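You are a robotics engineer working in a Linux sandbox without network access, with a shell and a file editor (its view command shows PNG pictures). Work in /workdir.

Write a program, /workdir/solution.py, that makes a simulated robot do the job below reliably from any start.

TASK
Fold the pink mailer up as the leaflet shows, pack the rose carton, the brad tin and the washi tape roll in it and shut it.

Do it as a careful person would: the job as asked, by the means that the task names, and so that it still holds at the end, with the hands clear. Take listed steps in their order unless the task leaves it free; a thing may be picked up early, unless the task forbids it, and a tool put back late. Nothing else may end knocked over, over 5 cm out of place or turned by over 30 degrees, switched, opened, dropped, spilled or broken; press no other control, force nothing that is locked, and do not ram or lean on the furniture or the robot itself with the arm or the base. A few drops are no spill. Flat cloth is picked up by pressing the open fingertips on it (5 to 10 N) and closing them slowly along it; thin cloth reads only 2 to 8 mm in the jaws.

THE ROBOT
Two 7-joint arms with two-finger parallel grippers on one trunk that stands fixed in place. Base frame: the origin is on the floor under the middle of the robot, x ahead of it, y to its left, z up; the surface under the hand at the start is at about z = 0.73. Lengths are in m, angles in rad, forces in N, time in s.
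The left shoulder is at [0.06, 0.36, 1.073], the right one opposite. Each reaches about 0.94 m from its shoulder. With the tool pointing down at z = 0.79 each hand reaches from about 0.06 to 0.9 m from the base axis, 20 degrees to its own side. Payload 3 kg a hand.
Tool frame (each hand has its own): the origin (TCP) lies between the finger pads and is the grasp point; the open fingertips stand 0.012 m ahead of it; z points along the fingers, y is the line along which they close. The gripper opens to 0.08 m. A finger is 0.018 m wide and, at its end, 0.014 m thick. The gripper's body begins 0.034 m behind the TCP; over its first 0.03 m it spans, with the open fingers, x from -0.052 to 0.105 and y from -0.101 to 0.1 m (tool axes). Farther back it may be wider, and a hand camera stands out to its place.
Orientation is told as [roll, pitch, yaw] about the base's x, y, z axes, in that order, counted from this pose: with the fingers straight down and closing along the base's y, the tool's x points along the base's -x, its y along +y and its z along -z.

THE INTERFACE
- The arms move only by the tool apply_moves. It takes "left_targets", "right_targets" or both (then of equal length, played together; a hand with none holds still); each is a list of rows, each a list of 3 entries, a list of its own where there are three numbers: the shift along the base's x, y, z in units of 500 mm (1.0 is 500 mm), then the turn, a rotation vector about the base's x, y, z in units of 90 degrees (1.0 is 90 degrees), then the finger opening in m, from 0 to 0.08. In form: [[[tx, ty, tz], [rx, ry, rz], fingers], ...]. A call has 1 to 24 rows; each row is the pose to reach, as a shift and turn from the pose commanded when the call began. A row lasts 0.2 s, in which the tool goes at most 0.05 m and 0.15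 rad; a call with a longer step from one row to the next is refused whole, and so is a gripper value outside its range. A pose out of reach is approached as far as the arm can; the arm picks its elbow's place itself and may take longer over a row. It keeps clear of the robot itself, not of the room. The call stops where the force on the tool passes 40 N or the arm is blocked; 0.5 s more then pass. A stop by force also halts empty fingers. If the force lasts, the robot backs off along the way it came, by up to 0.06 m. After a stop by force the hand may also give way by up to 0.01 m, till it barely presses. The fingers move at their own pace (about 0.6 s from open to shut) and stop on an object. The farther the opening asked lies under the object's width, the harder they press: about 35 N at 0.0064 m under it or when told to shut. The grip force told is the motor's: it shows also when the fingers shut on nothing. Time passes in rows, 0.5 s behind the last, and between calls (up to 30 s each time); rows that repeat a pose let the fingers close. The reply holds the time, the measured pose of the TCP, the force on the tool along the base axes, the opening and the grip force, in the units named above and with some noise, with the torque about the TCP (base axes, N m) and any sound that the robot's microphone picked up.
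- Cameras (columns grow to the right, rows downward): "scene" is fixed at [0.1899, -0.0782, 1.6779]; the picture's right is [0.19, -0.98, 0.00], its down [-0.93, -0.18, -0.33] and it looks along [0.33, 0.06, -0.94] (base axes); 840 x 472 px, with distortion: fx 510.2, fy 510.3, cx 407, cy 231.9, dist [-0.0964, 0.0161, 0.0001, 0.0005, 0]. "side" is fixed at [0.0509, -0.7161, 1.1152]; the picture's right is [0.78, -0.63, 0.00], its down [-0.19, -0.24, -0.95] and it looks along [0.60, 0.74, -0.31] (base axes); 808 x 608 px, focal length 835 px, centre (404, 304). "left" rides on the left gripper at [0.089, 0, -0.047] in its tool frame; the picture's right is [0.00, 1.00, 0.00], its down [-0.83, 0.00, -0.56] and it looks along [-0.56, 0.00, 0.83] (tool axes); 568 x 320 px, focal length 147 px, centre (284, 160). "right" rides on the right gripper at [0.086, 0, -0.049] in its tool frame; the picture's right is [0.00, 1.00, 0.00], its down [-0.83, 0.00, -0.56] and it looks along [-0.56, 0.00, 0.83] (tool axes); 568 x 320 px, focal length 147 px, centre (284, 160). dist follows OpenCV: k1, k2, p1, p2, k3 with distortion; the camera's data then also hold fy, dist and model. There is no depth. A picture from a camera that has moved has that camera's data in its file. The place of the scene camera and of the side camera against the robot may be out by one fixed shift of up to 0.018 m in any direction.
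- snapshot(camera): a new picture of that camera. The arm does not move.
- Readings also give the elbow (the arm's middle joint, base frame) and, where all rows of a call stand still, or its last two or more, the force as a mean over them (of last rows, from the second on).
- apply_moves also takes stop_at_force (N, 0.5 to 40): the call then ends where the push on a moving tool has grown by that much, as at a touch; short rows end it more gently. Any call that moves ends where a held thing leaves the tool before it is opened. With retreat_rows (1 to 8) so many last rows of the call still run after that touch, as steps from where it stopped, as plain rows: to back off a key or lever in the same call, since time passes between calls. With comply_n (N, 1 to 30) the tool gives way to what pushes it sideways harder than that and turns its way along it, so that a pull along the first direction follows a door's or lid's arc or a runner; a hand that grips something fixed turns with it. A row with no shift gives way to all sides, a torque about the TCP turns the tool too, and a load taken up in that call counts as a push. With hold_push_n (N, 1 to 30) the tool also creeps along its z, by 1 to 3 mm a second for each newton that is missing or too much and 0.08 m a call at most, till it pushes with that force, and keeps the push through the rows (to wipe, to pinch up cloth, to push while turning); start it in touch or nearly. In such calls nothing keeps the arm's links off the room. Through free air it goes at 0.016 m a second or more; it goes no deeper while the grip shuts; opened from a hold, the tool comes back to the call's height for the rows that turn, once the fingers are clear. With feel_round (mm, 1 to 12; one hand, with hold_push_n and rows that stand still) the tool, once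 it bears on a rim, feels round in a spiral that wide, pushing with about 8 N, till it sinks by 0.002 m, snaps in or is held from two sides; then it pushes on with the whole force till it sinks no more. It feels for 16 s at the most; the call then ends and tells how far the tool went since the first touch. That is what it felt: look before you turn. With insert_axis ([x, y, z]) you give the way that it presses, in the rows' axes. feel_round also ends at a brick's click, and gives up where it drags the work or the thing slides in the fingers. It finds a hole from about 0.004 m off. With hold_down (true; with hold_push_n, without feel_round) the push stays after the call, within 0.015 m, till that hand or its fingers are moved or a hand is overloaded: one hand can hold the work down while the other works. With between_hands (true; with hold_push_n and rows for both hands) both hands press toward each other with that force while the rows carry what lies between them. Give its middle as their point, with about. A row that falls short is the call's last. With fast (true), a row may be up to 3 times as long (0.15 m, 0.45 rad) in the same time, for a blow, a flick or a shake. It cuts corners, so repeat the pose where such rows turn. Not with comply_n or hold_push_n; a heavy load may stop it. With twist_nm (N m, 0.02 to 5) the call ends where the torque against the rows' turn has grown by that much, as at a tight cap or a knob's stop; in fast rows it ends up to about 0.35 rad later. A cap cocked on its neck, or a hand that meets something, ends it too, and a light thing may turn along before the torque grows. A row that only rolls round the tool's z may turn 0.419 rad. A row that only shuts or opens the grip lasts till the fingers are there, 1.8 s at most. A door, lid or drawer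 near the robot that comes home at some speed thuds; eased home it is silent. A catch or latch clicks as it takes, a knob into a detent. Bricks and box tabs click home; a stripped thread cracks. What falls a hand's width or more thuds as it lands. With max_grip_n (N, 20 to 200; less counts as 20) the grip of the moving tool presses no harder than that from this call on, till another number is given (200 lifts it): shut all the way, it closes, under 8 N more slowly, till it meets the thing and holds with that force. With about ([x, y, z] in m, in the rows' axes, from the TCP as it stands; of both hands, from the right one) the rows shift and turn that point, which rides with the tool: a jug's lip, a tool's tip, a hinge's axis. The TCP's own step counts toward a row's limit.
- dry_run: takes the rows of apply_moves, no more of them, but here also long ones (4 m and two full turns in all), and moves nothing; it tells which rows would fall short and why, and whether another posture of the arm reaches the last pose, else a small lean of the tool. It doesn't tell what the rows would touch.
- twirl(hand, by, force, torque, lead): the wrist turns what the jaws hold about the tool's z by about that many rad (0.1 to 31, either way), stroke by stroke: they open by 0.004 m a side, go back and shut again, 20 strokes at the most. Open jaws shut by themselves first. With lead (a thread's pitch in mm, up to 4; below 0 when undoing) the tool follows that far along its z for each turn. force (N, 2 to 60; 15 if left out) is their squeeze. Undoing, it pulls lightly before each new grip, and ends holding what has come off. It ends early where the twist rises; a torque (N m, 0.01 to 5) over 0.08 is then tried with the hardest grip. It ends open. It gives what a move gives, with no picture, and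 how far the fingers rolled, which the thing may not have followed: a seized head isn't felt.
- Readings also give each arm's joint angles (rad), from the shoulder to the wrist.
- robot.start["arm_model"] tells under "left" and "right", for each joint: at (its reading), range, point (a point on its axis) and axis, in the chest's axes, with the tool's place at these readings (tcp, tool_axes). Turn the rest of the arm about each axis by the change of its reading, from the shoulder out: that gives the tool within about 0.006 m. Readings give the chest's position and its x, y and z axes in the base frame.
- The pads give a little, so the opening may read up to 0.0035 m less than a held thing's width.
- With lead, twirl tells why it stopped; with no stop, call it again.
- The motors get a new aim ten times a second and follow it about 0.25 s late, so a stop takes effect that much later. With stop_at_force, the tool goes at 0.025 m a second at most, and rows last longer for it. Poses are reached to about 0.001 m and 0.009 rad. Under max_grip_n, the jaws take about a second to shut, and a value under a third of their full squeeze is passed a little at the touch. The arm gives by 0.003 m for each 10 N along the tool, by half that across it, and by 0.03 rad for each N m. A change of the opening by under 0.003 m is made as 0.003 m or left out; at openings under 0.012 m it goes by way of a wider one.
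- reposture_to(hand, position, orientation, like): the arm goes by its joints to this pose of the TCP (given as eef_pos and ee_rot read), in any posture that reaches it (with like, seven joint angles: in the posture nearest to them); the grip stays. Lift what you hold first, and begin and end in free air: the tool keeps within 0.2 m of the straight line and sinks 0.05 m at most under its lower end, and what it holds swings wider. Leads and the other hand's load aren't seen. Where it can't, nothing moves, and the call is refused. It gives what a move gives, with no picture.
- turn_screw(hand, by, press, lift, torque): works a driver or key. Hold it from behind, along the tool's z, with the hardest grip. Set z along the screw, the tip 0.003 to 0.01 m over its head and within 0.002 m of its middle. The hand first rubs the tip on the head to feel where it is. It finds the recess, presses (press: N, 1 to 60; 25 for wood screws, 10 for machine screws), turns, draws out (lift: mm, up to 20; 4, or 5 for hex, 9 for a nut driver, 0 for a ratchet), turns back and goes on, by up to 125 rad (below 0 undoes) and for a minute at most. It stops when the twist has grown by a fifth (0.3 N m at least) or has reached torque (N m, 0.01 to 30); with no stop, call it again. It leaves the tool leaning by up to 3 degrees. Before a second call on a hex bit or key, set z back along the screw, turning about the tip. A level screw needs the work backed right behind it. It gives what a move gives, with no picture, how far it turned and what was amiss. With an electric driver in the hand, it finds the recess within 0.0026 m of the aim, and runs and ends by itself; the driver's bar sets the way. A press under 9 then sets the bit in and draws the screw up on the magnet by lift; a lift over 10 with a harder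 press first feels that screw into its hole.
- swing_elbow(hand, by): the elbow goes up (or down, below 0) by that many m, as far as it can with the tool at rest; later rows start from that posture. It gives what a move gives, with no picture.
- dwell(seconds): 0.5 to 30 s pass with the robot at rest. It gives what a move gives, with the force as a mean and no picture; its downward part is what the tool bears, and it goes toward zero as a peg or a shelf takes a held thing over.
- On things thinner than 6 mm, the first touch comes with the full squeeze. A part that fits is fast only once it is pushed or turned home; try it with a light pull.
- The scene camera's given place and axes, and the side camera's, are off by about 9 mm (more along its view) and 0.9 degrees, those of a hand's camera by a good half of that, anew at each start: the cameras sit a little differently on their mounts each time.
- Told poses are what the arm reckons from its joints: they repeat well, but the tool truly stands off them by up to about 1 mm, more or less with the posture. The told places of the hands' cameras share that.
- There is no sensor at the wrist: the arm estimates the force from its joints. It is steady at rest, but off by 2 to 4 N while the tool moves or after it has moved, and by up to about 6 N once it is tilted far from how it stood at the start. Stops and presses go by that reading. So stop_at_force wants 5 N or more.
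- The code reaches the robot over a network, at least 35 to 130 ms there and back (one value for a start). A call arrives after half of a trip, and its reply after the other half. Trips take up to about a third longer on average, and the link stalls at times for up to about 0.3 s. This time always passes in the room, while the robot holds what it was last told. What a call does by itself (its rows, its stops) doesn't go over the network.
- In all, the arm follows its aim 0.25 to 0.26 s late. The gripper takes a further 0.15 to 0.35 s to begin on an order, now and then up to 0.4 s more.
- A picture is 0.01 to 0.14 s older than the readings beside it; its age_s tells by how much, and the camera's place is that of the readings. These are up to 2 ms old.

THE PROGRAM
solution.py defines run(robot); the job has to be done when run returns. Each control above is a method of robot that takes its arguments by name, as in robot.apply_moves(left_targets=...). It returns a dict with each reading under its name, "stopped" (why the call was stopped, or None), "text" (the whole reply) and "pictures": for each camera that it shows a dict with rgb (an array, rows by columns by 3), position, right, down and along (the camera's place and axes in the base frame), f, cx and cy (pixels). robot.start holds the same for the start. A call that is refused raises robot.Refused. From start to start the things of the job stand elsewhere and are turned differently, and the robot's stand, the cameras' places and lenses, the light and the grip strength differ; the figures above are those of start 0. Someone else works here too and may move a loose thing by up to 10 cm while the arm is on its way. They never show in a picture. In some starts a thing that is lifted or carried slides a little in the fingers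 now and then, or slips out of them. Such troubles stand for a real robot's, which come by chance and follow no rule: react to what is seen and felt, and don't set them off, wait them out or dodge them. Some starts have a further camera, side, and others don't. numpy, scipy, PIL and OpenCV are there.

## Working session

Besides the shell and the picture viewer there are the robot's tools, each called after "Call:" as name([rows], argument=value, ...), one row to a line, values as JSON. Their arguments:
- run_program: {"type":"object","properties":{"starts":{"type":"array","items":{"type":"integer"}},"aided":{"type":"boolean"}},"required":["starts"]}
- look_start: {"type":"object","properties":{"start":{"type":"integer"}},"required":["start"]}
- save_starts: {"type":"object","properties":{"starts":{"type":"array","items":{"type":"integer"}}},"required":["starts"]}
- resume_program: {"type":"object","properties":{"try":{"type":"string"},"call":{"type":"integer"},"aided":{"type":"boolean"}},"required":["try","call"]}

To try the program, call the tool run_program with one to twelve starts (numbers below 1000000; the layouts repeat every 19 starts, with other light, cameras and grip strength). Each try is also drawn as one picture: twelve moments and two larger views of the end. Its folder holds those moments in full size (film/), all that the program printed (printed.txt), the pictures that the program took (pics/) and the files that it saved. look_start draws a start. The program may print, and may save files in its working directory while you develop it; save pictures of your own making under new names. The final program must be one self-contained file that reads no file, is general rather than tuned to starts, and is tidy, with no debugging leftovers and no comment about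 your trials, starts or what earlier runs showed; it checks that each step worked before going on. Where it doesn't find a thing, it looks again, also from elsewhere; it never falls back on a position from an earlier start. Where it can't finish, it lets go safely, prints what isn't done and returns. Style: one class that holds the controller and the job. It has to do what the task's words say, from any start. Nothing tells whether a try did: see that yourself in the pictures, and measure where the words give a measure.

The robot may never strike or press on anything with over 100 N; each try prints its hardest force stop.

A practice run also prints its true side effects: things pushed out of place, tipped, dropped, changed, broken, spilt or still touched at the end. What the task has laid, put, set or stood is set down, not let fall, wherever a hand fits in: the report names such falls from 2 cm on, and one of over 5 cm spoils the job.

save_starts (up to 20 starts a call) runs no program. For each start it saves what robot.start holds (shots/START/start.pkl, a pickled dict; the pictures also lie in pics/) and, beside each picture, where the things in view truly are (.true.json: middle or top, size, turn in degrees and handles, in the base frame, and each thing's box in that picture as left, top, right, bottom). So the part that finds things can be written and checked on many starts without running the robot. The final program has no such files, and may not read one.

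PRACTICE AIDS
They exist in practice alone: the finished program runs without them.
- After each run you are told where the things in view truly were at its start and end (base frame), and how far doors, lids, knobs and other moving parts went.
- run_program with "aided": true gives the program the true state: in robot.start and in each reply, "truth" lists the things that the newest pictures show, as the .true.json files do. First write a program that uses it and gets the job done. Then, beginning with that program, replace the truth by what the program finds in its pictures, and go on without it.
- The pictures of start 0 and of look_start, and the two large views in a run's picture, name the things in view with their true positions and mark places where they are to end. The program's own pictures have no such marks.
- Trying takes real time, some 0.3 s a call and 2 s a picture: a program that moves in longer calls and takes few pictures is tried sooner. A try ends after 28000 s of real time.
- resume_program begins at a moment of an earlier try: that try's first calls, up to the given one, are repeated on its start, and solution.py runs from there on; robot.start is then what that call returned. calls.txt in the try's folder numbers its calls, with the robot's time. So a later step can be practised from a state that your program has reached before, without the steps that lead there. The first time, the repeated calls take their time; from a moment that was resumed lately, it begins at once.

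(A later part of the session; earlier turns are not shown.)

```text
truly, parts that move: pink mailer tuck flap turns from 90 (shut) to 0 (open) degrees: -0 at the start, -1.9 to 111 on the way, 97.4 at the end; pink mailer lid turns from 90 (shut) to 0 (open) degrees: -0 at the start, -76.3 to 81.2 on the way, 80.2 at the end; pink mailer right lid wing turns from 90 (shut) to 0 (open) degrees: 0 at the start, -1.4 to 172 on the way, 103.2 at the end; pink mailer left lid wing turns from 90 (shut) to 0 (open) degrees: 0 at the start, -18.2 to 172 on the way, 91.8 at the end; pink mailer back wall turns from 90 (shut) to 0 (open) degrees: -0 at the start, -0 to 159.6 on the way, 90.9 at the end; pink mailer right back ear turns from 90 (shut) to 0 (open) degrees: 0 at the start, -34.3 to 116.4 on the way, 89.4 at the end; pink mailer left back ear turns from 90 (shut) to 0 (open) degrees: 0 at the start, -62.9 to 114.8 on the way, 89.4 at the end; pink mailer right outer wall turns from 90 (shut) to 0 (open) degrees: -0 at the start, -0.1 to 90.6 on the way, 89.5 at the end
Not done: could not shut the lid

start 163: the program ran to its end; ended at 881 s after 623 calls; force stops 1, the hardest at 48 N; side effects: none; picture: runs/077_start163/film.png
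truly, at the start (base frame, m): pink mailer middle [0.486, -0.184, 0.731], turned 154.0 degrees; rose carton middle [0.538, 0.083, 0.746], turned -136.0 degrees; pink mailer inside top [0.484, -0.188, 0.733], turned 154.0 degrees; brad tin middle [0.483, 0.155, 0.746], turned -142.0 degrees; washi tape roll middle [0.428, 0.226, 0.746], turned -142.0 degrees; pink mailer left back ear middle [0.545, -0.297, 0.731], turned to 0.0 degrees (shut 90.0, open 0.0); pink mailer left outer wall middle [0.585, -0.232, 0.731], turned to -0.0 degrees (shut 90.0, open 0.0); pink mailer left wall top middle [0.612, -0.245, 0.731], turned to -0.0 degrees (shut 90.0, open 0.0); pink mailer left inner wall middle [0.638, -0.257, 0.731], turned to -0.0 degrees (shut 90.0, open 0.0); pink mailer left lid wing middle [0.501, -0.363, 0.731], turned to 0.0 degrees (shut 90.0, open 0.0); pink mailer back wall middle [0.452, -0.255, 0.731], turned to -0.0 degrees (shut 90.0, open 0.0); pink mailer left front ear middle [0.611, -0.159, 0.731], turned to -0.0 degrees (shut 90.0, open 0.0); small project board middle [0.483, 0.155, 0.733], turned -142.0 degrees; pink mailer lid middle [0.419, -0.323, 0.731], turned to -0.0 degrees (shut 90.0, open 0.0); pink mailer front wall middle [0.52, -0.114, 0.731], turned to 0.0 degrees (shut 90.0, open 0.0); pink mailer tuck flap middle [0.388, -0.389, 0.731], turned to -0.0 degrees (shut 90.0, open 0.0)
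truly, at the end (base frame, m): pink mailer middle [0.467, -0.219, 0.732], turned -89.0 degrees; rose carton middle [0.487, -0.18, 0.744], turned 1.0 degrees; pink mailer inside top [0.471, -0.219, 0.733], turned -89.0 degrees; brad tin middle [0.491, -0.243, 0.743], turned -150.0 degrees; washi tape roll middle [0.449, -0.223, 0.743], turned -149.0 degrees; pink mailer left wall top middle [0.466, -0.139, 0.784], turned to 94.9 degrees (shut 90.0, open 0.0); pink mailer right wall top middle [0.468, -0.299, 0.785], turned to 90.4 degrees (shut 90.0, open 0.0); pink mailer left outer wall middle [0.466, -0.135, 0.758], turned to 89.5 degrees (shut 90.0, open 0.0); pink mailer right outer wall middle [0.468, -0.302, 0.758], turned to 89.5 degrees (shut 90.0, open 0.0); pink mailer left lid wing middle [0.467, -0.15, 0.763], turned to 101.2 degrees (shut 90.0, open 0.0); pink mailer left inner wall middle [0.466, -0.142, 0.758], turned to 84.3 degrees (shut 90.0, open 0.0); pink mailer right inner wall middle [0.468, -0.295, 0.759], turned to 88.9 degrees (shut 90.0, open 0.0); pink mailer left front ear middle [0.436, -0.139, 0.757], turned to 89.4 degrees (shut 90.0, open 0.0); pink mailer right lid wing middle [0.468, -0.286, 0.764], turned to 103.3 degrees (shut 90.0, open 0.0); pink mailer right front ear middle [0.438, -0.299, 0.757], turned to 89.4 degrees (shut 90.0, open 0.0); pink mailer left back ear middle [0.494, -0.138, 0.756], turned to 89.4 degrees (shut 90.0, open 0.0)
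truly, parts that move: pink mailer left back ear turns from 90 (shut) to 0 (open) degrees: 0 at the start, -30.6 to 113.6 on the way, 89.4 at the end; pink mailer left outer wall turns from 90 (shut) to 0 (open) degrees: -0 at the start, -0 to 90.5 on the way, 89.5 at the end; pink mailer left wall top turns from 90 (shut) to 0 (open) degrees: -0 at the start, -0 to 99.3 on the way, 94.9 at the end; pink mailer left inner wall turns from 90 (shut) to 0 (open) degrees: -0 at the start, -0 to 104.9 on the way, 84.3 at the end; pink mailer left lid wing turns from 90 (shut) to 0 (open) degrees: 0 at the start, -1.9 to 172 on the way, 101.2 at the end; pink mailer back wall turns from 90 (shut) to 0 (open) degrees: -0 at the start, -0 to 150.4 on the way, 91.1 at the end; pink mailer left front ear turns from 90 (shut) to 0 (open) degrees: -0 at the start, -26.7 to 112.5 on the way, 89.4 at the end; pink mailer lid turns from 90 (shut) to 0 (open) degrees: -0 at the start, -67 to 91.5 on the way, 91.5 at the end
The mailer is folded, packed and shut.

start 164: the program ran to its end; ended at 986 s after 673 calls; force stops 1, the hardest at 50 N; side effects: none; picture: runs/077_start164/film.png
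truly, at the start (base frame, m): pink mailer middle [0.421, -0.175, 0.731], turned -114.0 degrees; rose carton middle [0.578, 0.179, 0.746], turned -94.0 degrees; pink mailer inside top [0.425, -0.177, 0.733], turned -114.0 degrees; brad tin middle [0.489, 0.194, 0.746], turned -100.0 degrees; washi tape roll middle [0.4, 0.209, 0.746], turned -100.0 degrees; small project board middle [0.489, 0.194, 0.733], turned -100.0 degrees; pink mailer tuck flap middle [0.629, -0.266, 0.731], turned to -0.0 degrees (shut 90.0, open 0.0); pink mailer left lid wing middle [0.6, -0.154, 0.731], turned to 0.0 degrees (shut 90.0, open 0.0); pink mailer lid middle [0.563, -0.237, 0.731], turned to -0.0 degrees (shut 90.0, open 0.0); pink mailer left back ear middle [0.532, -0.112, 0.731], turned to 0.0 degrees (shut 90.0, open 0.0); pink mailer back wall middle [0.493, -0.206, 0.731], turned to -0.0 degrees (shut 90.0, open 0.0); pink mailer right lid wing middle [0.527, -0.321, 0.731], turned to 0.0 degrees (shut 90.0, open 0.0); mailer leaflet middle [0.893, 0.003, 0.863], turned -90.0 degrees; pink mailer left outer wall middle [0.465, -0.074, 0.731], turned to -0.0 degrees (shut 90.0, open 0.0); pink mailer right back ear middle [0.45, -0.299, 0.731], turned to 0.0 degrees (shut 90.0, open 0.0); pink mailer left wall top middle [0.477, -0.047, 0.731], turned to -0.0 degrees (shut 90.0, open 0.0)
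truly, at the end (base frame, m): pink mailer middle [0.476, -0.072, 0.732], turned -65.0 degrees; rose carton middle [0.479, -0.027, 0.744], turned 26.0 degrees; pink mailer inside top [0.48, -0.07, 0.733], turned -65.0 degrees; brad tin middle [0.511, -0.081, 0.743], turned -76.0 degrees; washi tape roll middle [0.465, -0.082, 0.743], turned -75.0 degrees; pink mailer left wall top middle [0.441, 0.0, 0.784], turned to 94.9 degrees (shut 90.0, open 0.0); pink mailer right wall top middle [0.51, -0.145, 0.785], turned to 90.4 degrees (shut 90.0, open 0.0); pink mailer left back ear middle [0.468, 0.013, 0.756], turned to 89.4 degrees (shut 90.0, open 0.0); pink mailer right front ear middle [0.484, -0.157, 0.757], turned to 89.4 degrees (shut 90.0, open 0.0); pink mailer left lid wing middle [0.446, -0.007, 0.764], turned to 92.4 degrees (shut 90.0, open 0.0); pink mailer left outer wall middle [0.44, 0.003, 0.758], turned to 89.5 degrees (shut 90.0, open 0.0); pink mailer left inner wall middle [0.443, -0.003, 0.758], turned to 84.3 degrees (shut 90.0, open 0.0); pink mailer right outer wall middle [0.512, -0.148, 0.758], turned to 89.5 degrees (shut 90.0, open 0.0); pink mailer right lid wing middle [0.506, -0.133, 0.764], turned to 103.2 degrees (shut 90.0, open 0.0); pink mailer right inner wall middle [0.509, -0.141, 0.759], turned to 88.8 degrees (shut 90.0, open 0.0); pink mailer left front ear middle [0.415, -0.012, 0.757], turned to 89.4 degrees (shut 90.0, open 0.0)
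truly, parts that move: pink mailer tuck flap turns from 90 (shut) to 0 (open) degrees: -0 at the start, -6.3 to 108.8 on the way, 88 at the end; pink mailer left lid wing turns from 90 (shut) to 0 (open) degrees: 0 at the start, -1.7 to 172 on the way, 92.4 at the end; pink mailer lid turns from 90 (shut) to 0 (open) degrees: -0 at the start, -65.2 to 91.5 on the way, 91.5 at the end; pink mailer left back ear turns from 90 (shut) to 0 (open) degrees: 0 at the start, -27.9 to 114.1 on the way, 89.4 at the end; pink mailer back wall turns from 90 (shut) to 0 (open) degrees: -0 at the start, -0 to 149.6 on the way, 90.5 at the end; pink mailer right lid wing turns from 90 (shut) to 0 (open) degrees: 0 at the start, -0.6 to 172 on the way, 103.2 at the end; pink mailer left outer wall turns from 90 (shut) to 0 (open) degrees: -0 at the start, -0 to 90.5 on the way, 89.5 at the end; pink mailer right back ear turns from 90 (shut) to 0 (open) degrees: 0 at the start, -11.9 to 115.3 on the way, 89.4 at the end
The mailer is folded, packed and shut.

start 165: the program ran to its end; ended at 814 s after 569 calls; force stops 0; side effects: none; picture: runs/077_start165/film.png
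truly, at the start (base frame, m): pink mailer middle [0.475, -0.059, 0.731], turned -173.0 degrees; rose carton middle [0.489, 0.405, 0.746], turned -5.0 degrees; pink mailer inside top [0.476, -0.063, 0.733], turned -173.0 degrees; brad tin middle [0.471, 0.317, 0.746], turned -11.0 degrees; washi tape roll middle [0.454, 0.229, 0.746], turned -11.0 degrees; small project board middle [0.471, 0.317, 0.733], turned -11.0 degrees; pink mailer back wall middle [0.484, -0.137, 0.731], turned to -0.0 degrees (shut 90.0, open 0.0); pink mailer left back ear middle [0.586, -0.123, 0.731], turned to 0.0 degrees (shut 90.0, open 0.0); pink mailer lid middle [0.493, -0.213, 0.731], turned to -0.0 degrees (shut 90.0, open 0.0); pink mailer left outer wall middle [0.584, -0.046, 0.731], turned to -0.0 degrees (shut 90.0, open 0.0); pink mailer left lid wing middle [0.584, -0.203, 0.731], turned to 0.0 degrees (shut 90.0, open 0.0); pink mailer left wall top middle [0.614, -0.043, 0.731], turned to -0.0 degrees (shut 90.0, open 0.0); pink mailer left inner wall middle [0.643, -0.039, 0.731], turned to -0.0 degrees (shut 90.0, open 0.0); pink mailer right back ear middle [0.383, -0.147, 0.731], turned to 0.0 degrees (shut 90.0, open 0.0); pink mailer front wall middle [0.466, 0.018, 0.731], turned to 0.0 degrees (shut 90.0, open 0.0); pink mailer left front ear middle [0.568, 0.029, 0.731], turned to -0.0 degrees (shut 90.0, open 0.0)
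truly, at the end (base frame, m): pink mailer middle [0.468, -0.059, 0.732], turned -92.0 degrees; rose carton middle [0.484, -0.021, 0.744], turned 2.0 degrees; pink mailer inside top [0.472, -0.059, 0.733], turned -92.0 degrees; brad tin middle [0.49, -0.083, 0.743], turned -15.0 degrees; washi tape roll middle [0.448, -0.063, 0.743], turned -14.0 degrees; pink mailer right wall top middle [0.466, -0.139, 0.785], turned to 89.9 degrees (shut 90.0, open 0.0); pink mailer left wall top middle [0.47, 0.021, 0.784], turned to 94.9 degrees (shut 90.0, open 0.0); pink mailer right outer wall middle [0.466, -0.142, 0.758], turned to 89.5 degrees (shut 90.0, open 0.0); pink mailer left outer wall middle [0.471, 0.025, 0.758], turned to 89.5 degrees (shut 90.0, open 0.0); pink mailer left lid wing middle [0.471, 0.012, 0.764], turned to 93.2 degrees (shut 90.0, open 0.0); pink mailer right inner wall middle [0.466, -0.135, 0.759], turned to 89.3 degrees (shut 90.0, open 0.0); pink mailer right lid wing middle [0.467, -0.127, 0.764], turned to 103.3 degrees (shut 90.0, open 0.0); pink mailer left front ear middle [0.441, 0.022, 0.757], turned to 89.4 degrees (shut 90.0, open 0.0); pink mailer left inner wall middle [0.47, 0.017, 0.758], turned to 84.3 degrees (shut 90.0, open 0.0); pink mailer right front ear middle [0.437, -0.138, 0.757], turned to 89.4 degrees (shut 90.0, open 0.0); pink mailer right back ear middle [0.495, -0.14, 0.756], turned to 89.4 degrees (shut 90.0, open 0.0)
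truly, parts that move: pink mailer back wall turns from 90 (shut) to 0 (open) degrees: -0 at the start, -0 to 149.8 on the way, 90.4 at the end; pink mailer left back ear turns from 90 (shut) to 0 (open) degrees: 0 at the start, -28.9 to 114.4 on the way, 89.4 at the end; pink mailer lid turns from 90 (shut) to 0 (open) degrees: -0 at the start, -65.5 to 91.5 on the way, 91.5 at the end; pink mailer left outer wall turns from 90 (shut) to 0 (open) degrees: -0 at the start, -0 to 90.5 on the way, 89.5 at the end; pink mailer left lid wing turns from 90 (shut) to 0 (open) degrees: 0 at the start, -1.5 to 172 on the way, 93.2 at the end; pink mailer left wall top turns from 90 (shut) to 0 (open) degrees: -0 at the start, -0 to 99.1 on the way, 94.9 at the end; pink mailer left inner wall turns from 90 (shut) to 0 (open) degrees: -0 at the start, -0 to 98.9 on the way, 84.3 at the end; pink mailer right back ear turns from 90 (shut) to 0 (open) degrees: 0 at the start, -12.8 to 114.4 on the way, 89.4 at the end
The mailer is folded, packed and shut.

start 166: the program ran to its end; ended at 856 s after 599 calls; force stops 0; side effects: none; picture: runs/077_start166/film.png
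truly, at the start (base frame, m): pink mailer middle [0.479, -0.14, 0.731], turned -40.0 degrees; rose carton middle [0.452, 0.185, 0.746], turned 156.0 degrees; pink mailer inside top [0.482, -0.137, 0.733], turned -40.0 degrees; brad tin middle [0.497, 0.263, 0.746], turned 150.0 degrees; washi tape roll middle [0.542, 0.341, 0.746], turned 150.0 degrees; pink mailer right outer wall middle [0.563, -0.211, 0.731], turned to -0.0 degrees (shut 90.0, open 0.0); pink mailer right back ear middle [0.607, -0.147, 0.731], turned to 0.0 degrees (shut 90.0, open 0.0); pink mailer right wall top middle [0.586, -0.23, 0.731], turned to -0.0 degrees (shut 90.0, open 0.0); pink mailer back wall middle [0.53, -0.08, 0.731], turned to -0.0 degrees (shut 90.0, open 0.0); pink mailer right front ear middle [0.508, -0.264, 0.731], turned to -0.0 degrees (shut 90.0, open 0.0); pink mailer right inner wall middle [0.608, -0.249, 0.731], turned to -0.0 degrees (shut 90.0, open 0.0); pink mailer front wall middle [0.429, -0.199, 0.731], turned to 0.0 degrees (shut 90.0, open 0.0); pink mailer right lid wing middle [0.649, -0.08, 0.731], turned to 0.0 degrees (shut 90.0, open 0.0); pink mailer lid middle [0.579, -0.022, 0.731], turned to -0.0 degrees (shut 90.0, open 0.0); small project board middle [0.497, 0.263, 0.733], turned 150.0 degrees; pink mailer left outer wall middle [0.395, -0.068, 0.731], turned to -0.0 degrees (shut 90.0, open 0.0)
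truly, at the end (base frame, m): pink mailer middle [0.473, -0.112, 0.732], turned -98.0 degrees; rose carton middle [0.497, -0.077, 0.744], turned 173.0 degrees; pink mailer inside top [0.477, -0.113, 0.733], turned -98.0 degrees; brad tin middle [0.493, -0.139, 0.743], turned 142.0 degrees; washi tape roll middle [0.456, -0.114, 0.743], turned 142.0 degrees; pink mailer left wall top middle [0.484, -0.033, 0.784], turned to 94.9 degrees (shut 90.0, open 0.0); pink mailer right wall top middle [0.461, -0.192, 0.785], turned to 90.4 degrees (shut 90.0, open 0.0); pink mailer left outer wall middle [0.484, -0.029, 0.758], turned to 89.5 degrees (shut 90.0, open 0.0); pink mailer left front ear middle [0.454, -0.029, 0.757], turned to 89.4 degrees (shut 90.0, open 0.0); pink mailer right outer wall middle [0.461, -0.195, 0.758], turned to 89.5 degrees (shut 90.0, open 0.0); pink mailer right lid wing middle [0.463, -0.184, 0.763], turned to 88.8 degrees (shut 90.0, open 0.0); pink mailer left lid wing middle [0.483, -0.045, 0.763], turned to 100.9 degrees (shut 90.0, open 0.0); pink mailer left inner wall middle [0.483, -0.037, 0.758], turned to 84.3 degrees (shut 90.0, open 0.0); pink mailer right back ear middle [0.49, -0.195, 0.756], turned to 89.4 degrees (shut 90.0, open 0.0); pink mailer right inner wall middle [0.462, -0.188, 0.759], turned to 88.8 degrees (shut 90.0, open 0.0); pink mailer right front ear middle [0.432, -0.187, 0.757], turned to 89.4 degrees (shut 90.0, open 0.0)
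truly, parts that move: pink mailer right outer wall turns from 90 (shut) to 0 (open) degrees: -0 at the start, -0 to 90.5 on the way, 89.5 at the end; pink mailer right back ear turns from 90 (shut) to 0 (open) degrees: 0 at the start, -11.8 to 115.1 on the way, 89.4 at the end; pink mailer right wall top turns from 90 (shut) to 0 (open) degrees: -0 at the start, -0 to 98 on the way, 90.4 at the end; pink mailer back wall turns from 90 (shut) to 0 (open) degrees: -0 at the start, -0 to 149 on the way, 91.1 at the end; pink mailer right front ear turns from 90 (shut) to 0 (open) degrees: -0 at the start, -26.2 to 116.5 on the way, 89.4 at the end; pink mailer right inner wall turns from 90 (shut) to 0 (open) degrees: -0 at the start, -0 to 108.8 on the way, 88.8 at the end; pink mailer front wall turns from 90 (shut) to 0 (open) degrees: 0 at the start, 0 to 146.6 on the way, 89.3 at the end; pink mailer right lid wing turns from 90 (shut) to 0 (open) degrees: 0 at the start, 0 to 172 on the way, 88.8 at the end
The mailer is folded, packed and shut.

start 167: the program ran to its end; ended at 948 s after 611 calls; force stops 1, the hardest at 44 N; side effects: none; picture: runs/077_start167/film.png
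truly, at the start (base frame, m): pink mailer middle [0.501, -0.248, 0.731], turned -101.0 degrees; rose carton middle [0.662, 0.044, 0.746], turned -142.0 degrees; pink mailer inside top [0.505, -0.249, 0.733], turned -101.0 degrees; brad tin middle [0.615, 0.121, 0.746], turned -148.0 degrees; washi tape roll middle [0.567, 0.198, 0.746], turned -148.0 degrees; small project board middle [0.615, 0.121, 0.733], turned -148.0 degrees; pink mailer back wall middle [0.577, -0.264, 0.731], turned to -0.0 degrees (shut 90.0, open 0.0); pink mailer right back ear middle [0.556, -0.364, 0.731], turned to 0.0 degrees (shut 90.0, open 0.0); pink mailer right outer wall middle [0.479, -0.356, 0.731], turned to -0.0 degrees (shut 90.0, open 0.0); pink mailer front wall middle [0.425, -0.233, 0.731], turned to 0.0 degrees (shut 90.0, open 0.0); pink mailer right wall top middle [0.473, -0.385, 0.731], turned to -0.0 degrees (shut 90.0, open 0.0); pink mailer lid middle [0.652, -0.279, 0.731], turned to -0.0 degrees (shut 90.0, open 0.0); pink mailer right front ear middle [0.406, -0.333, 0.731], turned to -0.0 degrees (shut 90.0, open 0.0); pink mailer left back ear middle [0.596, -0.163, 0.731], turned to 0.0 degrees (shut 90.0, open 0.0); pink mailer left outer wall middle [0.523, -0.14, 0.731], turned to -0.0 degrees (shut 90.0, open 0.0); pink mailer right lid wing middle [0.635, -0.368, 0.731], turned to 0.0 degrees (shut 90.0, open 0.0)
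truly, at the end (base frame, m): pink mailer middle [0.462, -0.271, 0.732], turned -74.0 degrees; rose carton middle [0.468, -0.226, 0.744], turned 17.0 degrees; pink mailer inside top [0.466, -0.27, 0.733], turned -74.0 degrees; brad tin middle [0.486, -0.284, 0.743], turned -139.0 degrees; washi tape roll middle [0.439, -0.274, 0.743], turned -139.0 degrees; pink mailer left wall top middle [0.44, -0.194, 0.784], turned to 94.9 degrees (shut 90.0, open 0.0); pink mailer right wall top middle [0.484, -0.348, 0.784], turned to 90.6 degrees (shut 90.0, open 0.0); pink mailer left back ear middle [0.468, -0.186, 0.756], turned to 89.4 degrees (shut 90.0, open 0.0); pink mailer left outer wall middle [0.439, -0.191, 0.758], turned to 89.5 degrees (shut 90.0, open 0.0); pink mailer left lid wing middle [0.444, -0.202, 0.764], turned to 91.6 degrees (shut 90.0, open 0.0); pink mailer right front ear middle [0.456, -0.356, 0.757], turned to 89.4 degrees (shut 90.0, open 0.0); pink mailer left inner wall middle [0.441, -0.198, 0.758], turned to 84.3 degrees (shut 90.0, open 0.0); pink mailer right outer wall middle [0.485, -0.351, 0.758], turned to 89.5 degrees (shut 90.0, open 0.0); pink mailer right inner wall middle [0.483, -0.345, 0.759], turned to 88.7 degrees (shut 90.0, open 0.0); pink mailer right lid wing middle [0.482, -0.336, 0.764], turned to 103.3 degrees (shut 90.0, open 0.0); pink mailer left front ear middle [0.412, -0.202, 0.757], turned to 89.4 degrees (shut 90.0, open 0.0)
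truly, parts that move: pink mailer back wall turns from 90 (shut) to 0 (open) degrees: -0 at the start, -0 to 149.8 on the way, 90.4 at the end; pink mailer right back ear turns from 90 (shut) to 0 (open) degrees: 0 at the start, -12.4 to 115.8 on the way, 89.4 at the end; pink mailer right outer wall turns from 90 (shut) to 0 (open) degrees: -0 at the start, -0.2 to 90.7 on the way, 89.5 at the end; pink mailer front wall turns from 90 (shut) to 0 (open) degrees: 0 at the start, 0 to 145.6 on the way, 89.6 at the end; pink mailer right wall top turns from 90 (shut) to 0 (open) degrees: -0 at the start, -0 to 99.2 on the way, 90.6 at the end; pink mailer lid turns from 90 (shut) to 0 (open) degrees: -0 at the start, -66 to 91.5 on the way, 91.5 at the end; pink mailer right front ear turns from 90 (shut) to 0 (open) degrees: -0 at the start, -23.8 to 115.4 on the way, 89.4 at the end; pink mailer left back ear turns from 90 (shut) to 0 (open) degrees: 0 at the start, -28.6 to 113.2 on the way, 89.4 at the end
The mailer is folded, packed and shut.

start 168: the program ran to its end; ended at 830 s after 589 calls; force stops 0; side effects: none; picture: runs/077_start168/film.png
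truly, at the start (base frame, m): pink mailer middle [0.371, -0.012, 0.731], turned -91.0 degrees; rose carton middle [0.585, 0.293, 0.746], turned -90.0 degrees; pink mailer inside top [0.375, -0.012, 0.733], turned -91.0 degrees; brad tin middle [0.495, 0.302, 0.746], turned -96.0 degrees; washi tape roll middle [0.406, 0.311, 0.746], turned -96.0 degrees; small project board middle [0.495, 0.302, 0.733], turned -96.0 degrees; pink mailer back wall middle [0.449, -0.013, 0.731], turned to -0.0 degrees (shut 90.0, open 0.0); pink mailer right back ear middle [0.446, -0.115, 0.731], turned to 0.0 degrees (shut 90.0, open 0.0); pink mailer right outer wall middle [0.369, -0.122, 0.731], turned to -0.0 degrees (shut 90.0, open 0.0); pink mailer right wall top middle [0.369, -0.151, 0.731], turned to -0.0 degrees (shut 90.0, open 0.0); pink mailer front wall middle [0.293, -0.01, 0.731], turned to 0.0 degrees (shut 90.0, open 0.0); pink mailer right front ear middle [0.293, -0.113, 0.731], turned to -0.0 degrees (shut 90.0, open 0.0); pink mailer right inner wall middle [0.368, -0.18, 0.731], turned to -0.0 degrees (shut 90.0, open 0.0); pink mailer right lid wing middle [0.525, -0.105, 0.731], turned to 0.0 degrees (shut 90.0, open 0.0); pink mailer lid middle [0.525, -0.014, 0.731], turned to -0.0 degrees (shut 90.0, open 0.0); pink mailer left back ear middle [0.449, 0.089, 0.731], turned to 0.0 degrees (shut 90.0, open 0.0)
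truly, at the end (base frame, m): pink mailer middle [0.467, -0.056, 0.732], turned -92.0 degrees; rose carton middle [0.487, -0.019, 0.744], turned 0.0 degrees; pink mailer inside top [0.471, -0.057, 0.733], turned -92.0 degrees; brad tin middle [0.49, -0.08, 0.743], turned -100.0 degrees; washi tape roll middle [0.451, -0.059, 0.743], turned -99.0 degrees; pink mailer left wall top middle [0.47, 0.024, 0.784], turned to 94.9 degrees (shut 90.0, open 0.0); pink mailer right wall top middle [0.465, -0.137, 0.784], turned to 90.7 degrees (shut 90.0, open 0.0); pink mailer left outer wall middle [0.47, 0.027, 0.758], turned to 89.5 degrees (shut 90.0, open 0.0); pink mailer left lid wing middle [0.47, 0.014, 0.763], turned to 93.1 degrees (shut 90.0, open 0.0); pink mailer right outer wall middle [0.465, -0.14, 0.758], turned to 89.5 degrees (shut 90.0, open 0.0); pink mailer left inner wall middle [0.469, 0.02, 0.758], turned to 84.3 degrees (shut 90.0, open 0.0); pink mailer left front ear middle [0.44, 0.024, 0.757], turned to 89.4 degrees (shut 90.0, open 0.0); pink mailer right inner wall middle [0.465, -0.133, 0.759], turned to 88.5 degrees (shut 90.0, open 0.0); pink mailer right lid wing middle [0.466, -0.124, 0.764], turned to 103.2 degrees (shut 90.0, open 0.0); pink mailer left back ear middle [0.498, 0.023, 0.756], turned to 89.4 degrees (shut 90.0, open 0.0); pink mailer right back ear middle [0.494, -0.137, 0.756], turned to 89.4 degrees (shut 90.0, open 0.0)
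truly, parts that move: pink mailer back wall turns from 90 (shut) to 0 (open) degrees: -0 at the start, -0 to 148.7 on the way, 91.2 at the end; pink mailer right back ear turns from 90 (shut) to 0 (open) degrees: 0 at the start, -12 to 114.9 on the way, 89.4 at the end; pink mailer right outer wall turns from 90 (shut) to 0 (open) degrees: -0 at the start, -0 to 90.7 on the way, 89.5 at the end; pink mailer right wall top turns from 90 (shut) to 0 (open) degrees: -0 at the start, -0 to 99 on the way, 90.7 at the end; pink mailer front wall turns from 90 (shut) to 0 (open) degrees: 0 at the start, 0 to 146.3 on the way, 89.3 at the end; pink mailer right front ear turns from 90 (shut) to 0 (open) degrees: -0 at the start, -25.6 to 116.3 on the way, 89.4 at the end; pink mailer right inner wall turns from 90 (shut) to 0 (open) degrees: -0 at the start, -0 to 99.6 on the way, 88.5 at the end; pink mailer right lid wing turns from 90 (shut) to 0 (open) degrees: 0 at the start, -0.2 to 172 on the way, 103.2 at the end
The mailer is folded, packed and shut.

start 169: the program ran to its end; ended at 963 s after 673 calls; force stops 1, the hardest at 40 N; side effects: none; picture: runs/077_start169/film.png
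truly, at the start (base frame, m): pink mailer middle [0.426, -0.082, 0.731], turned -173.0 degrees; rose carton middle [0.472, 0.169, 0.746], turned 177.0 degrees; pink mailer inside top [0.427, -0.086, 0.733], turned -173.0 degrees; brad tin middle [0.486, 0.258, 0.746], turned 171.0 degrees; washi tape roll middle [0.501, 0.347, 0.746], turned 171.0 degrees; pink mailer left back ear middle [0.537, -0.145, 0.731], turned to 0.0 degrees (shut 90.0, open 0.0); pink mailer left lid wing middle [0.535, -0.225, 0.731], turned to 0.0 degrees (shut 90.0, open 0.0); pink mailer left outer wall middle [0.535, -0.068, 0.731], turned to -0.0 degrees (shut 90.0, open 0.0); pink mailer left wall top middle [0.565, -0.065, 0.731], turned to -0.0 degrees (shut 90.0, open 0.0); pink mailer left inner wall middle [0.594, -0.061, 0.731], turned to -0.0 degrees (shut 90.0, open 0.0); small project board middle [0.486, 0.258, 0.733], turned 171.0 degrees; pink mailer back wall middle [0.436, -0.159, 0.731], turned to -0.0 degrees (shut 90.0, open 0.0); pink mailer lid middle [0.445, -0.235, 0.731], turned to -0.0 degrees (shut 90.0, open 0.0); pink mailer left front ear middle [0.518, 0.007, 0.731], turned to -0.0 degrees (shut 90.0, open 0.0); pink mailer tuck flap middle [0.454, -0.307, 0.731], turned to -0.0 degrees (shut 90.0, open 0.0); pink mailer front wall middle [0.417, -0.005, 0.731], turned to 0.0 degrees (shut 90.0, open 0.0)
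truly, at the end (base frame, m): pink mailer middle [0.45, -0.105, 0.732], turned -88.0 degrees; rose carton middle [0.469, -0.067, 0.744], turned -178.0 degrees; pink mailer inside top [0.454, -0.105, 0.733], turned -88.0 degrees; brad tin middle [0.474, -0.129, 0.743], turned 167.0 degrees; washi tape roll middle [0.433, -0.111, 0.743], turned 167.0 degrees; pink mailer left wall top middle [0.447, -0.025, 0.784], turned to 94.9 degrees (shut 90.0, open 0.0); pink mailer right wall top middle [0.452, -0.186, 0.785], turned to 89.7 degrees (shut 90.0, open 0.0); pink mailer left outer wall middle [0.447, -0.022, 0.758], turned to 89.5 degrees (shut 90.0, open 0.0); pink mailer left lid wing middle [0.448, -0.034, 0.763], turned to 91.3 degrees (shut 90.0, open 0.0); pink mailer right outer wall middle [0.452, -0.189, 0.758], turned to 89.5 degrees (shut 90.0, open 0.0); pink mailer left inner wall middle [0.448, -0.029, 0.758], turned to 84.3 degrees (shut 90.0, open 0.0); pink mailer left front ear middle [0.418, -0.026, 0.757], turned to 89.4 degrees (shut 90.0, open 0.0); pink mailer left back ear middle [0.476, -0.024, 0.756], turned to 89.4 degrees (shut 90.0, open 0.0); pink mailer right inner wall middle [0.452, -0.182, 0.759], turned to 89.6 degrees (shut 90.0, open 0.0); pink mailer right lid wing middle [0.452, -0.173, 0.764], turned to 103.2 degrees (shut 90.0, open 0.0); pink mailer right front ear middle [0.423, -0.186, 0.757], turned to 89.4 degrees (shut 90.0, open 0.0)
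truly, parts that move: pink mailer left back ear turns from 90 (shut) to 0 (open) degrees: 0 at the start, -28.8 to 112.3 on the way, 89.4 at the end; pink mailer left lid wing turns from 90 (shut) to 0 (open) degrees: 0 at the start, -2.1 to 172 on the way, 91.3 at the end; pink mailer left outer wall turns from 90 (shut) to 0 (open) degrees: -0 at the start, -0 to 90.5 on the way, 89.5 at the end; pink mailer left wall top turns from 90 (shut) to 0 (open) degrees: -0 at the start, -0 to 99.3 on the way, 94.9 at the end; pink mailer left inner wall turns from 90 (shut) to 0 (open) degrees: -0 at the start, -0 to 108.2 on the way, 84.3 at the end; pink mailer back wall turns from 90 (shut) to 0 (open) degrees: -0 at the start, -0 to 149.7 on the way, 91.1 at the end; pink mailer lid turns from 90 (shut) to 0 (open) degrees: -0 at the start, -66.3 to 91.5 on the way, 91.5 at the end; pink mailer left front ear turns from 90 (shut) to 0 (open) degrees: -0 at the start, -24.4 to 112.6 on the way, 89.4 at the end
The mailer is folded, packed and shut.

start 170: the program ran to its end; ended at 898 s after 654 calls; force stops 1, the hardest at 40 N; side effects: none; picture: runs/077_start170/film.png
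truly, at the start (base frame, m): pink mailer middle [0.526, -0.192, 0.731], turned -74.0 degrees; rose carton middle [0.469, 0.194, 0.746], turned 71.0 degrees; pink mailer inside top [0.53, -0.191, 0.733], turned -74.0 degrees; brad tin middle [0.551, 0.156, 0.746], turned 65.0 degrees; washi tape roll middle [0.632, 0.118, 0.746], turned 65.0 degrees; pink mailer back wall middle [0.601, -0.17, 0.731], turned to -0.0 degrees (shut 90.0, open 0.0); pink mailer front wall middle [0.451, -0.214, 0.731], turned to 0.0 degrees (shut 90.0, open 0.0); pink mailer right outer wall middle [0.556, -0.298, 0.731], turned to -0.0 degrees (shut 90.0, open 0.0); pink mailer right back ear middle [0.628, -0.269, 0.731], turned to 0.0 degrees (shut 90.0, open 0.0); pink mailer right front ear middle [0.48, -0.311, 0.731], turned to -0.0 degrees (shut 90.0, open 0.0); pink mailer right wall top middle [0.564, -0.326, 0.731], turned to -0.0 degrees (shut 90.0, open 0.0); small project board middle [0.551, 0.156, 0.733], turned 65.0 degrees; pink mailer left outer wall middle [0.495, -0.086, 0.731], turned to -0.0 degrees (shut 90.0, open 0.0); pink mailer left back ear middle [0.571, -0.073, 0.731], turned to 0.0 degrees (shut 90.0, open 0.0); pink mailer right inner wall middle [0.572, -0.354, 0.731], turned to -0.0 degrees (shut 90.0, open 0.0); pink mailer left front ear middle [0.424, -0.115, 0.731], turned to -0.0 degrees (shut 90.0, open 0.0)
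truly, at the end (base frame, m): pink mailer middle [0.453, -0.188, 0.732], turned -88.0 degrees; rose carton middle [0.472, -0.149, 0.744], turned -177.0 degrees; pink mailer inside top [0.457, -0.187, 0.733], turned -88.0 degrees; brad tin middle [0.479, -0.213, 0.743], turned 65.0 degrees; washi tape roll middle [0.438, -0.194, 0.743], turned 65.0 degrees; pink mailer left wall top middle [0.45, -0.108, 0.784], turned to 94.9 degrees (shut 90.0, open 0.0); pink mailer right wall top middle [0.457, -0.268, 0.785], turned to 90.4 degrees (shut 90.0, open 0.0); pink mailer left outer wall middle [0.449, -0.104, 0.758], turned to 89.5 degrees (shut 90.0, open 0.0); pink mailer left lid wing middle [0.451, -0.117, 0.764], turned to 93.4 degrees (shut 90.0, open 0.0); pink mailer right outer wall middle [0.457, -0.271, 0.758], turned to 89.5 degrees (shut 90.0, open 0.0); pink mailer left inner wall middle [0.45, -0.111, 0.758], turned to 84.3 degrees (shut 90.0, open 0.0); pink mailer left front ear middle [0.42, -0.109, 0.757], turned to 89.4 degrees (shut 90.0, open 0.0); pink mailer left back ear middle [0.479, -0.106, 0.757], turned to 89.4 degrees (shut 90.0, open 0.0); pink mailer right front ear middle [0.427, -0.269, 0.757], turned to 89.4 degrees (shut 90.0, open 0.0); pink mailer right inner wall middle [0.456, -0.264, 0.759], turned to 88.8 degrees (shut 90.0, open 0.0); pink mailer right lid wing middle [0.457, -0.255, 0.764], turned to 103.2 degrees (shut 90.0, open 0.0)
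truly, parts that move: pink mailer back wall turns from 90 (shut) to 0 (open) degrees: -0 at the start, -0 to 150.4 on the way, 90.3 at the end; pink mailer front wall turns from 90 (shut) to 0 (open) degrees: 0 at the start, -0.1 to 146.5 on the way, 89.9 at the end; pink mailer right outer wall turns from 90 (shut) to 0 (open) degrees: -0 at the start, -0 to 90.6 on the way, 89.5 at the end; pink mailer right back ear turns from 90 (shut) to 0 (open) degrees: 0 at the start, -13.6 to 113.2 on the way, 89.4 at the end; pink mailer right front ear turns from 90 (shut) to 0 (open) degrees: -0 at the start, -26.1 to 115.3 on the way, 89.4 at the end; pink mailer right wall top turns from 90 (shut) to 0 (open) degrees: -0 at the start, -0 to 99 on the way, 90.4 at the end; pink mailer left outer wall turns from 90 (shut) to 0 (open) degrees: -0 at the start, -0 to 90.5 on the way, 89.5 at the end; pink mailer left back ear turns from 90 (shut) to 0 (open) degrees: 0 at the start, -30.2 to 113.9 on the way, 89.4 at the end
The mailer is folded, packed and shut.

start 171: the program ran to its end; ended at 811 s after 579 calls; force stops 0; side effects: none; picture: runs/077_start171/film.png
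truly, at the start (base frame, m): pink mailer middle [0.452, -0.185, 0.731], turned -123.0 degrees; rose carton middle [0.551, 0.249, 0.746], turned 22.0 degrees; pink mailer inside top [0.455, -0.188, 0.733], turned -123.0 degrees; brad tin middle [0.575, 0.162, 0.746], turned 16.0 degrees; washi tape roll middle [0.6, 0.076, 0.746], turned 16.0 degrees; small project board middle [0.575, 0.162, 0.733], turned 16.0 degrees; pink mailer lid middle [0.582, -0.269, 0.731], turned to -0.0 degrees (shut 90.0, open 0.0); pink mailer back wall middle [0.518, -0.228, 0.731], turned to -0.0 degrees (shut 90.0, open 0.0); pink mailer right lid wing middle [0.533, -0.346, 0.731], turned to 0.0 degrees (shut 90.0, open 0.0); pink mailer tuck flap middle [0.643, -0.308, 0.731], turned to -0.0 degrees (shut 90.0, open 0.0); pink mailer right back ear middle [0.461, -0.313, 0.731], turned to 0.0 degrees (shut 90.0, open 0.0); pink mailer left lid wing middle [0.632, -0.192, 0.731], turned to 0.0 degrees (shut 90.0, open 0.0); pink mailer left back ear middle [0.571, -0.141, 0.731], turned to 0.0 degrees (shut 90.0, open 0.0); pink mailer left inner wall middle [0.543, -0.043, 0.731], turned to -0.0 degrees (shut 90.0, open 0.0); pink mailer right outer wall middle [0.392, -0.278, 0.731], turned to -0.0 degrees (shut 90.0, open 0.0); pink mailer right wall top middle [0.376, -0.303, 0.731], turned to -0.0 degrees (shut 90.0, open 0.0)
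truly, at the end (base frame, m): pink mailer middle [0.468, -0.204, 0.731], turned -92.0 degrees; rose carton middle [0.49, -0.167, 0.743], turned -2.0 degrees; pink mailer inside top [0.472, -0.204, 0.733], turned -92.0 degrees; brad tin middle [0.49, -0.23, 0.743], turned 7.0 degrees; washi tape roll middle [0.45, -0.208, 0.743], turned 11.0 degrees; pink mailer left wall top middle [0.471, -0.124, 0.784], turned to 94.8 degrees (shut 90.0, open 0.0); pink mailer right wall top middle [0.464, -0.284, 0.785], turned to 89.7 degrees (shut 90.0, open 0.0); pink mailer left outer wall middle [0.471, -0.12, 0.758], turned to 89.5 degrees (shut 90.0, open 0.0); pink mailer right outer wall middle [0.464, -0.287, 0.758], turned to 89.5 degrees (shut 90.0, open 0.0); pink mailer left lid wing middle [0.471, -0.133, 0.763], turned to 93.0 degrees (shut 90.0, open 0.0); pink mailer left front ear middle [0.442, -0.123, 0.757], turned to 89.4 degrees (shut 90.0, open 0.0); pink mailer right inner wall middle [0.464, -0.28, 0.759], turned to 89.6 degrees (shut 90.0, open 0.0); pink mailer left inner wall middle [0.471, -0.128, 0.758], turned to 84.4 degrees (shut 90.0, open 0.0); pink mailer right lid wing middle [0.465, -0.272, 0.764], turned to 103.3 degrees (shut 90.0, open 0.0); pink mailer right front ear middle [0.435, -0.283, 0.757], turned to 89.4 degrees (shut 90.0, open 0.0); pink mailer right back ear middle [0.493, -0.285, 0.756], turned to 89.4 degrees (shut 90.0, open 0.0)
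truly, parts that move: pink mailer lid turns from 90 (shut) to 0 (open) degrees: -0 at the start, -65.5 to 91.5 on the way, 91.5 at the end; pink mailer back wall turns from 90 (shut) to 0 (open) degrees: -0 at the start, -0 to 149.8 on the way, 91.2 at the end; pink mailer right lid wing turns from 90 (shut) to 0 (open) degrees: 0 at the start, 0 to 172 on the way, 103.3 at the end; pink mailer tuck flap turns from 90 (shut) to 0 (open) degrees: -0 at the start, -2 to 110.1 on the way, 88 at the end; pink mailer right back ear turns from 90 (shut) to 0 (open) degrees: 0 at the start, -11.8 to 115.3 on the way, 89.4 at the end; pink mailer left lid wing turns from 90 (shut) to 0 (open) degrees: 0 at the start, -2.3 to 172 on the way, 93 at the end; pink mailer left back ear turns from 90 (shut) to 0 (open) degrees: 0 at the start, -28.2 to 114.3 on the way, 89.4 at the end; pink mailer left inner wall turns from 90 (shut) to 0 (open) degrees: -0 at the start, -0 to 109.9 on the way, 84.4 at the end
The mailer is folded, packed and shut.
```

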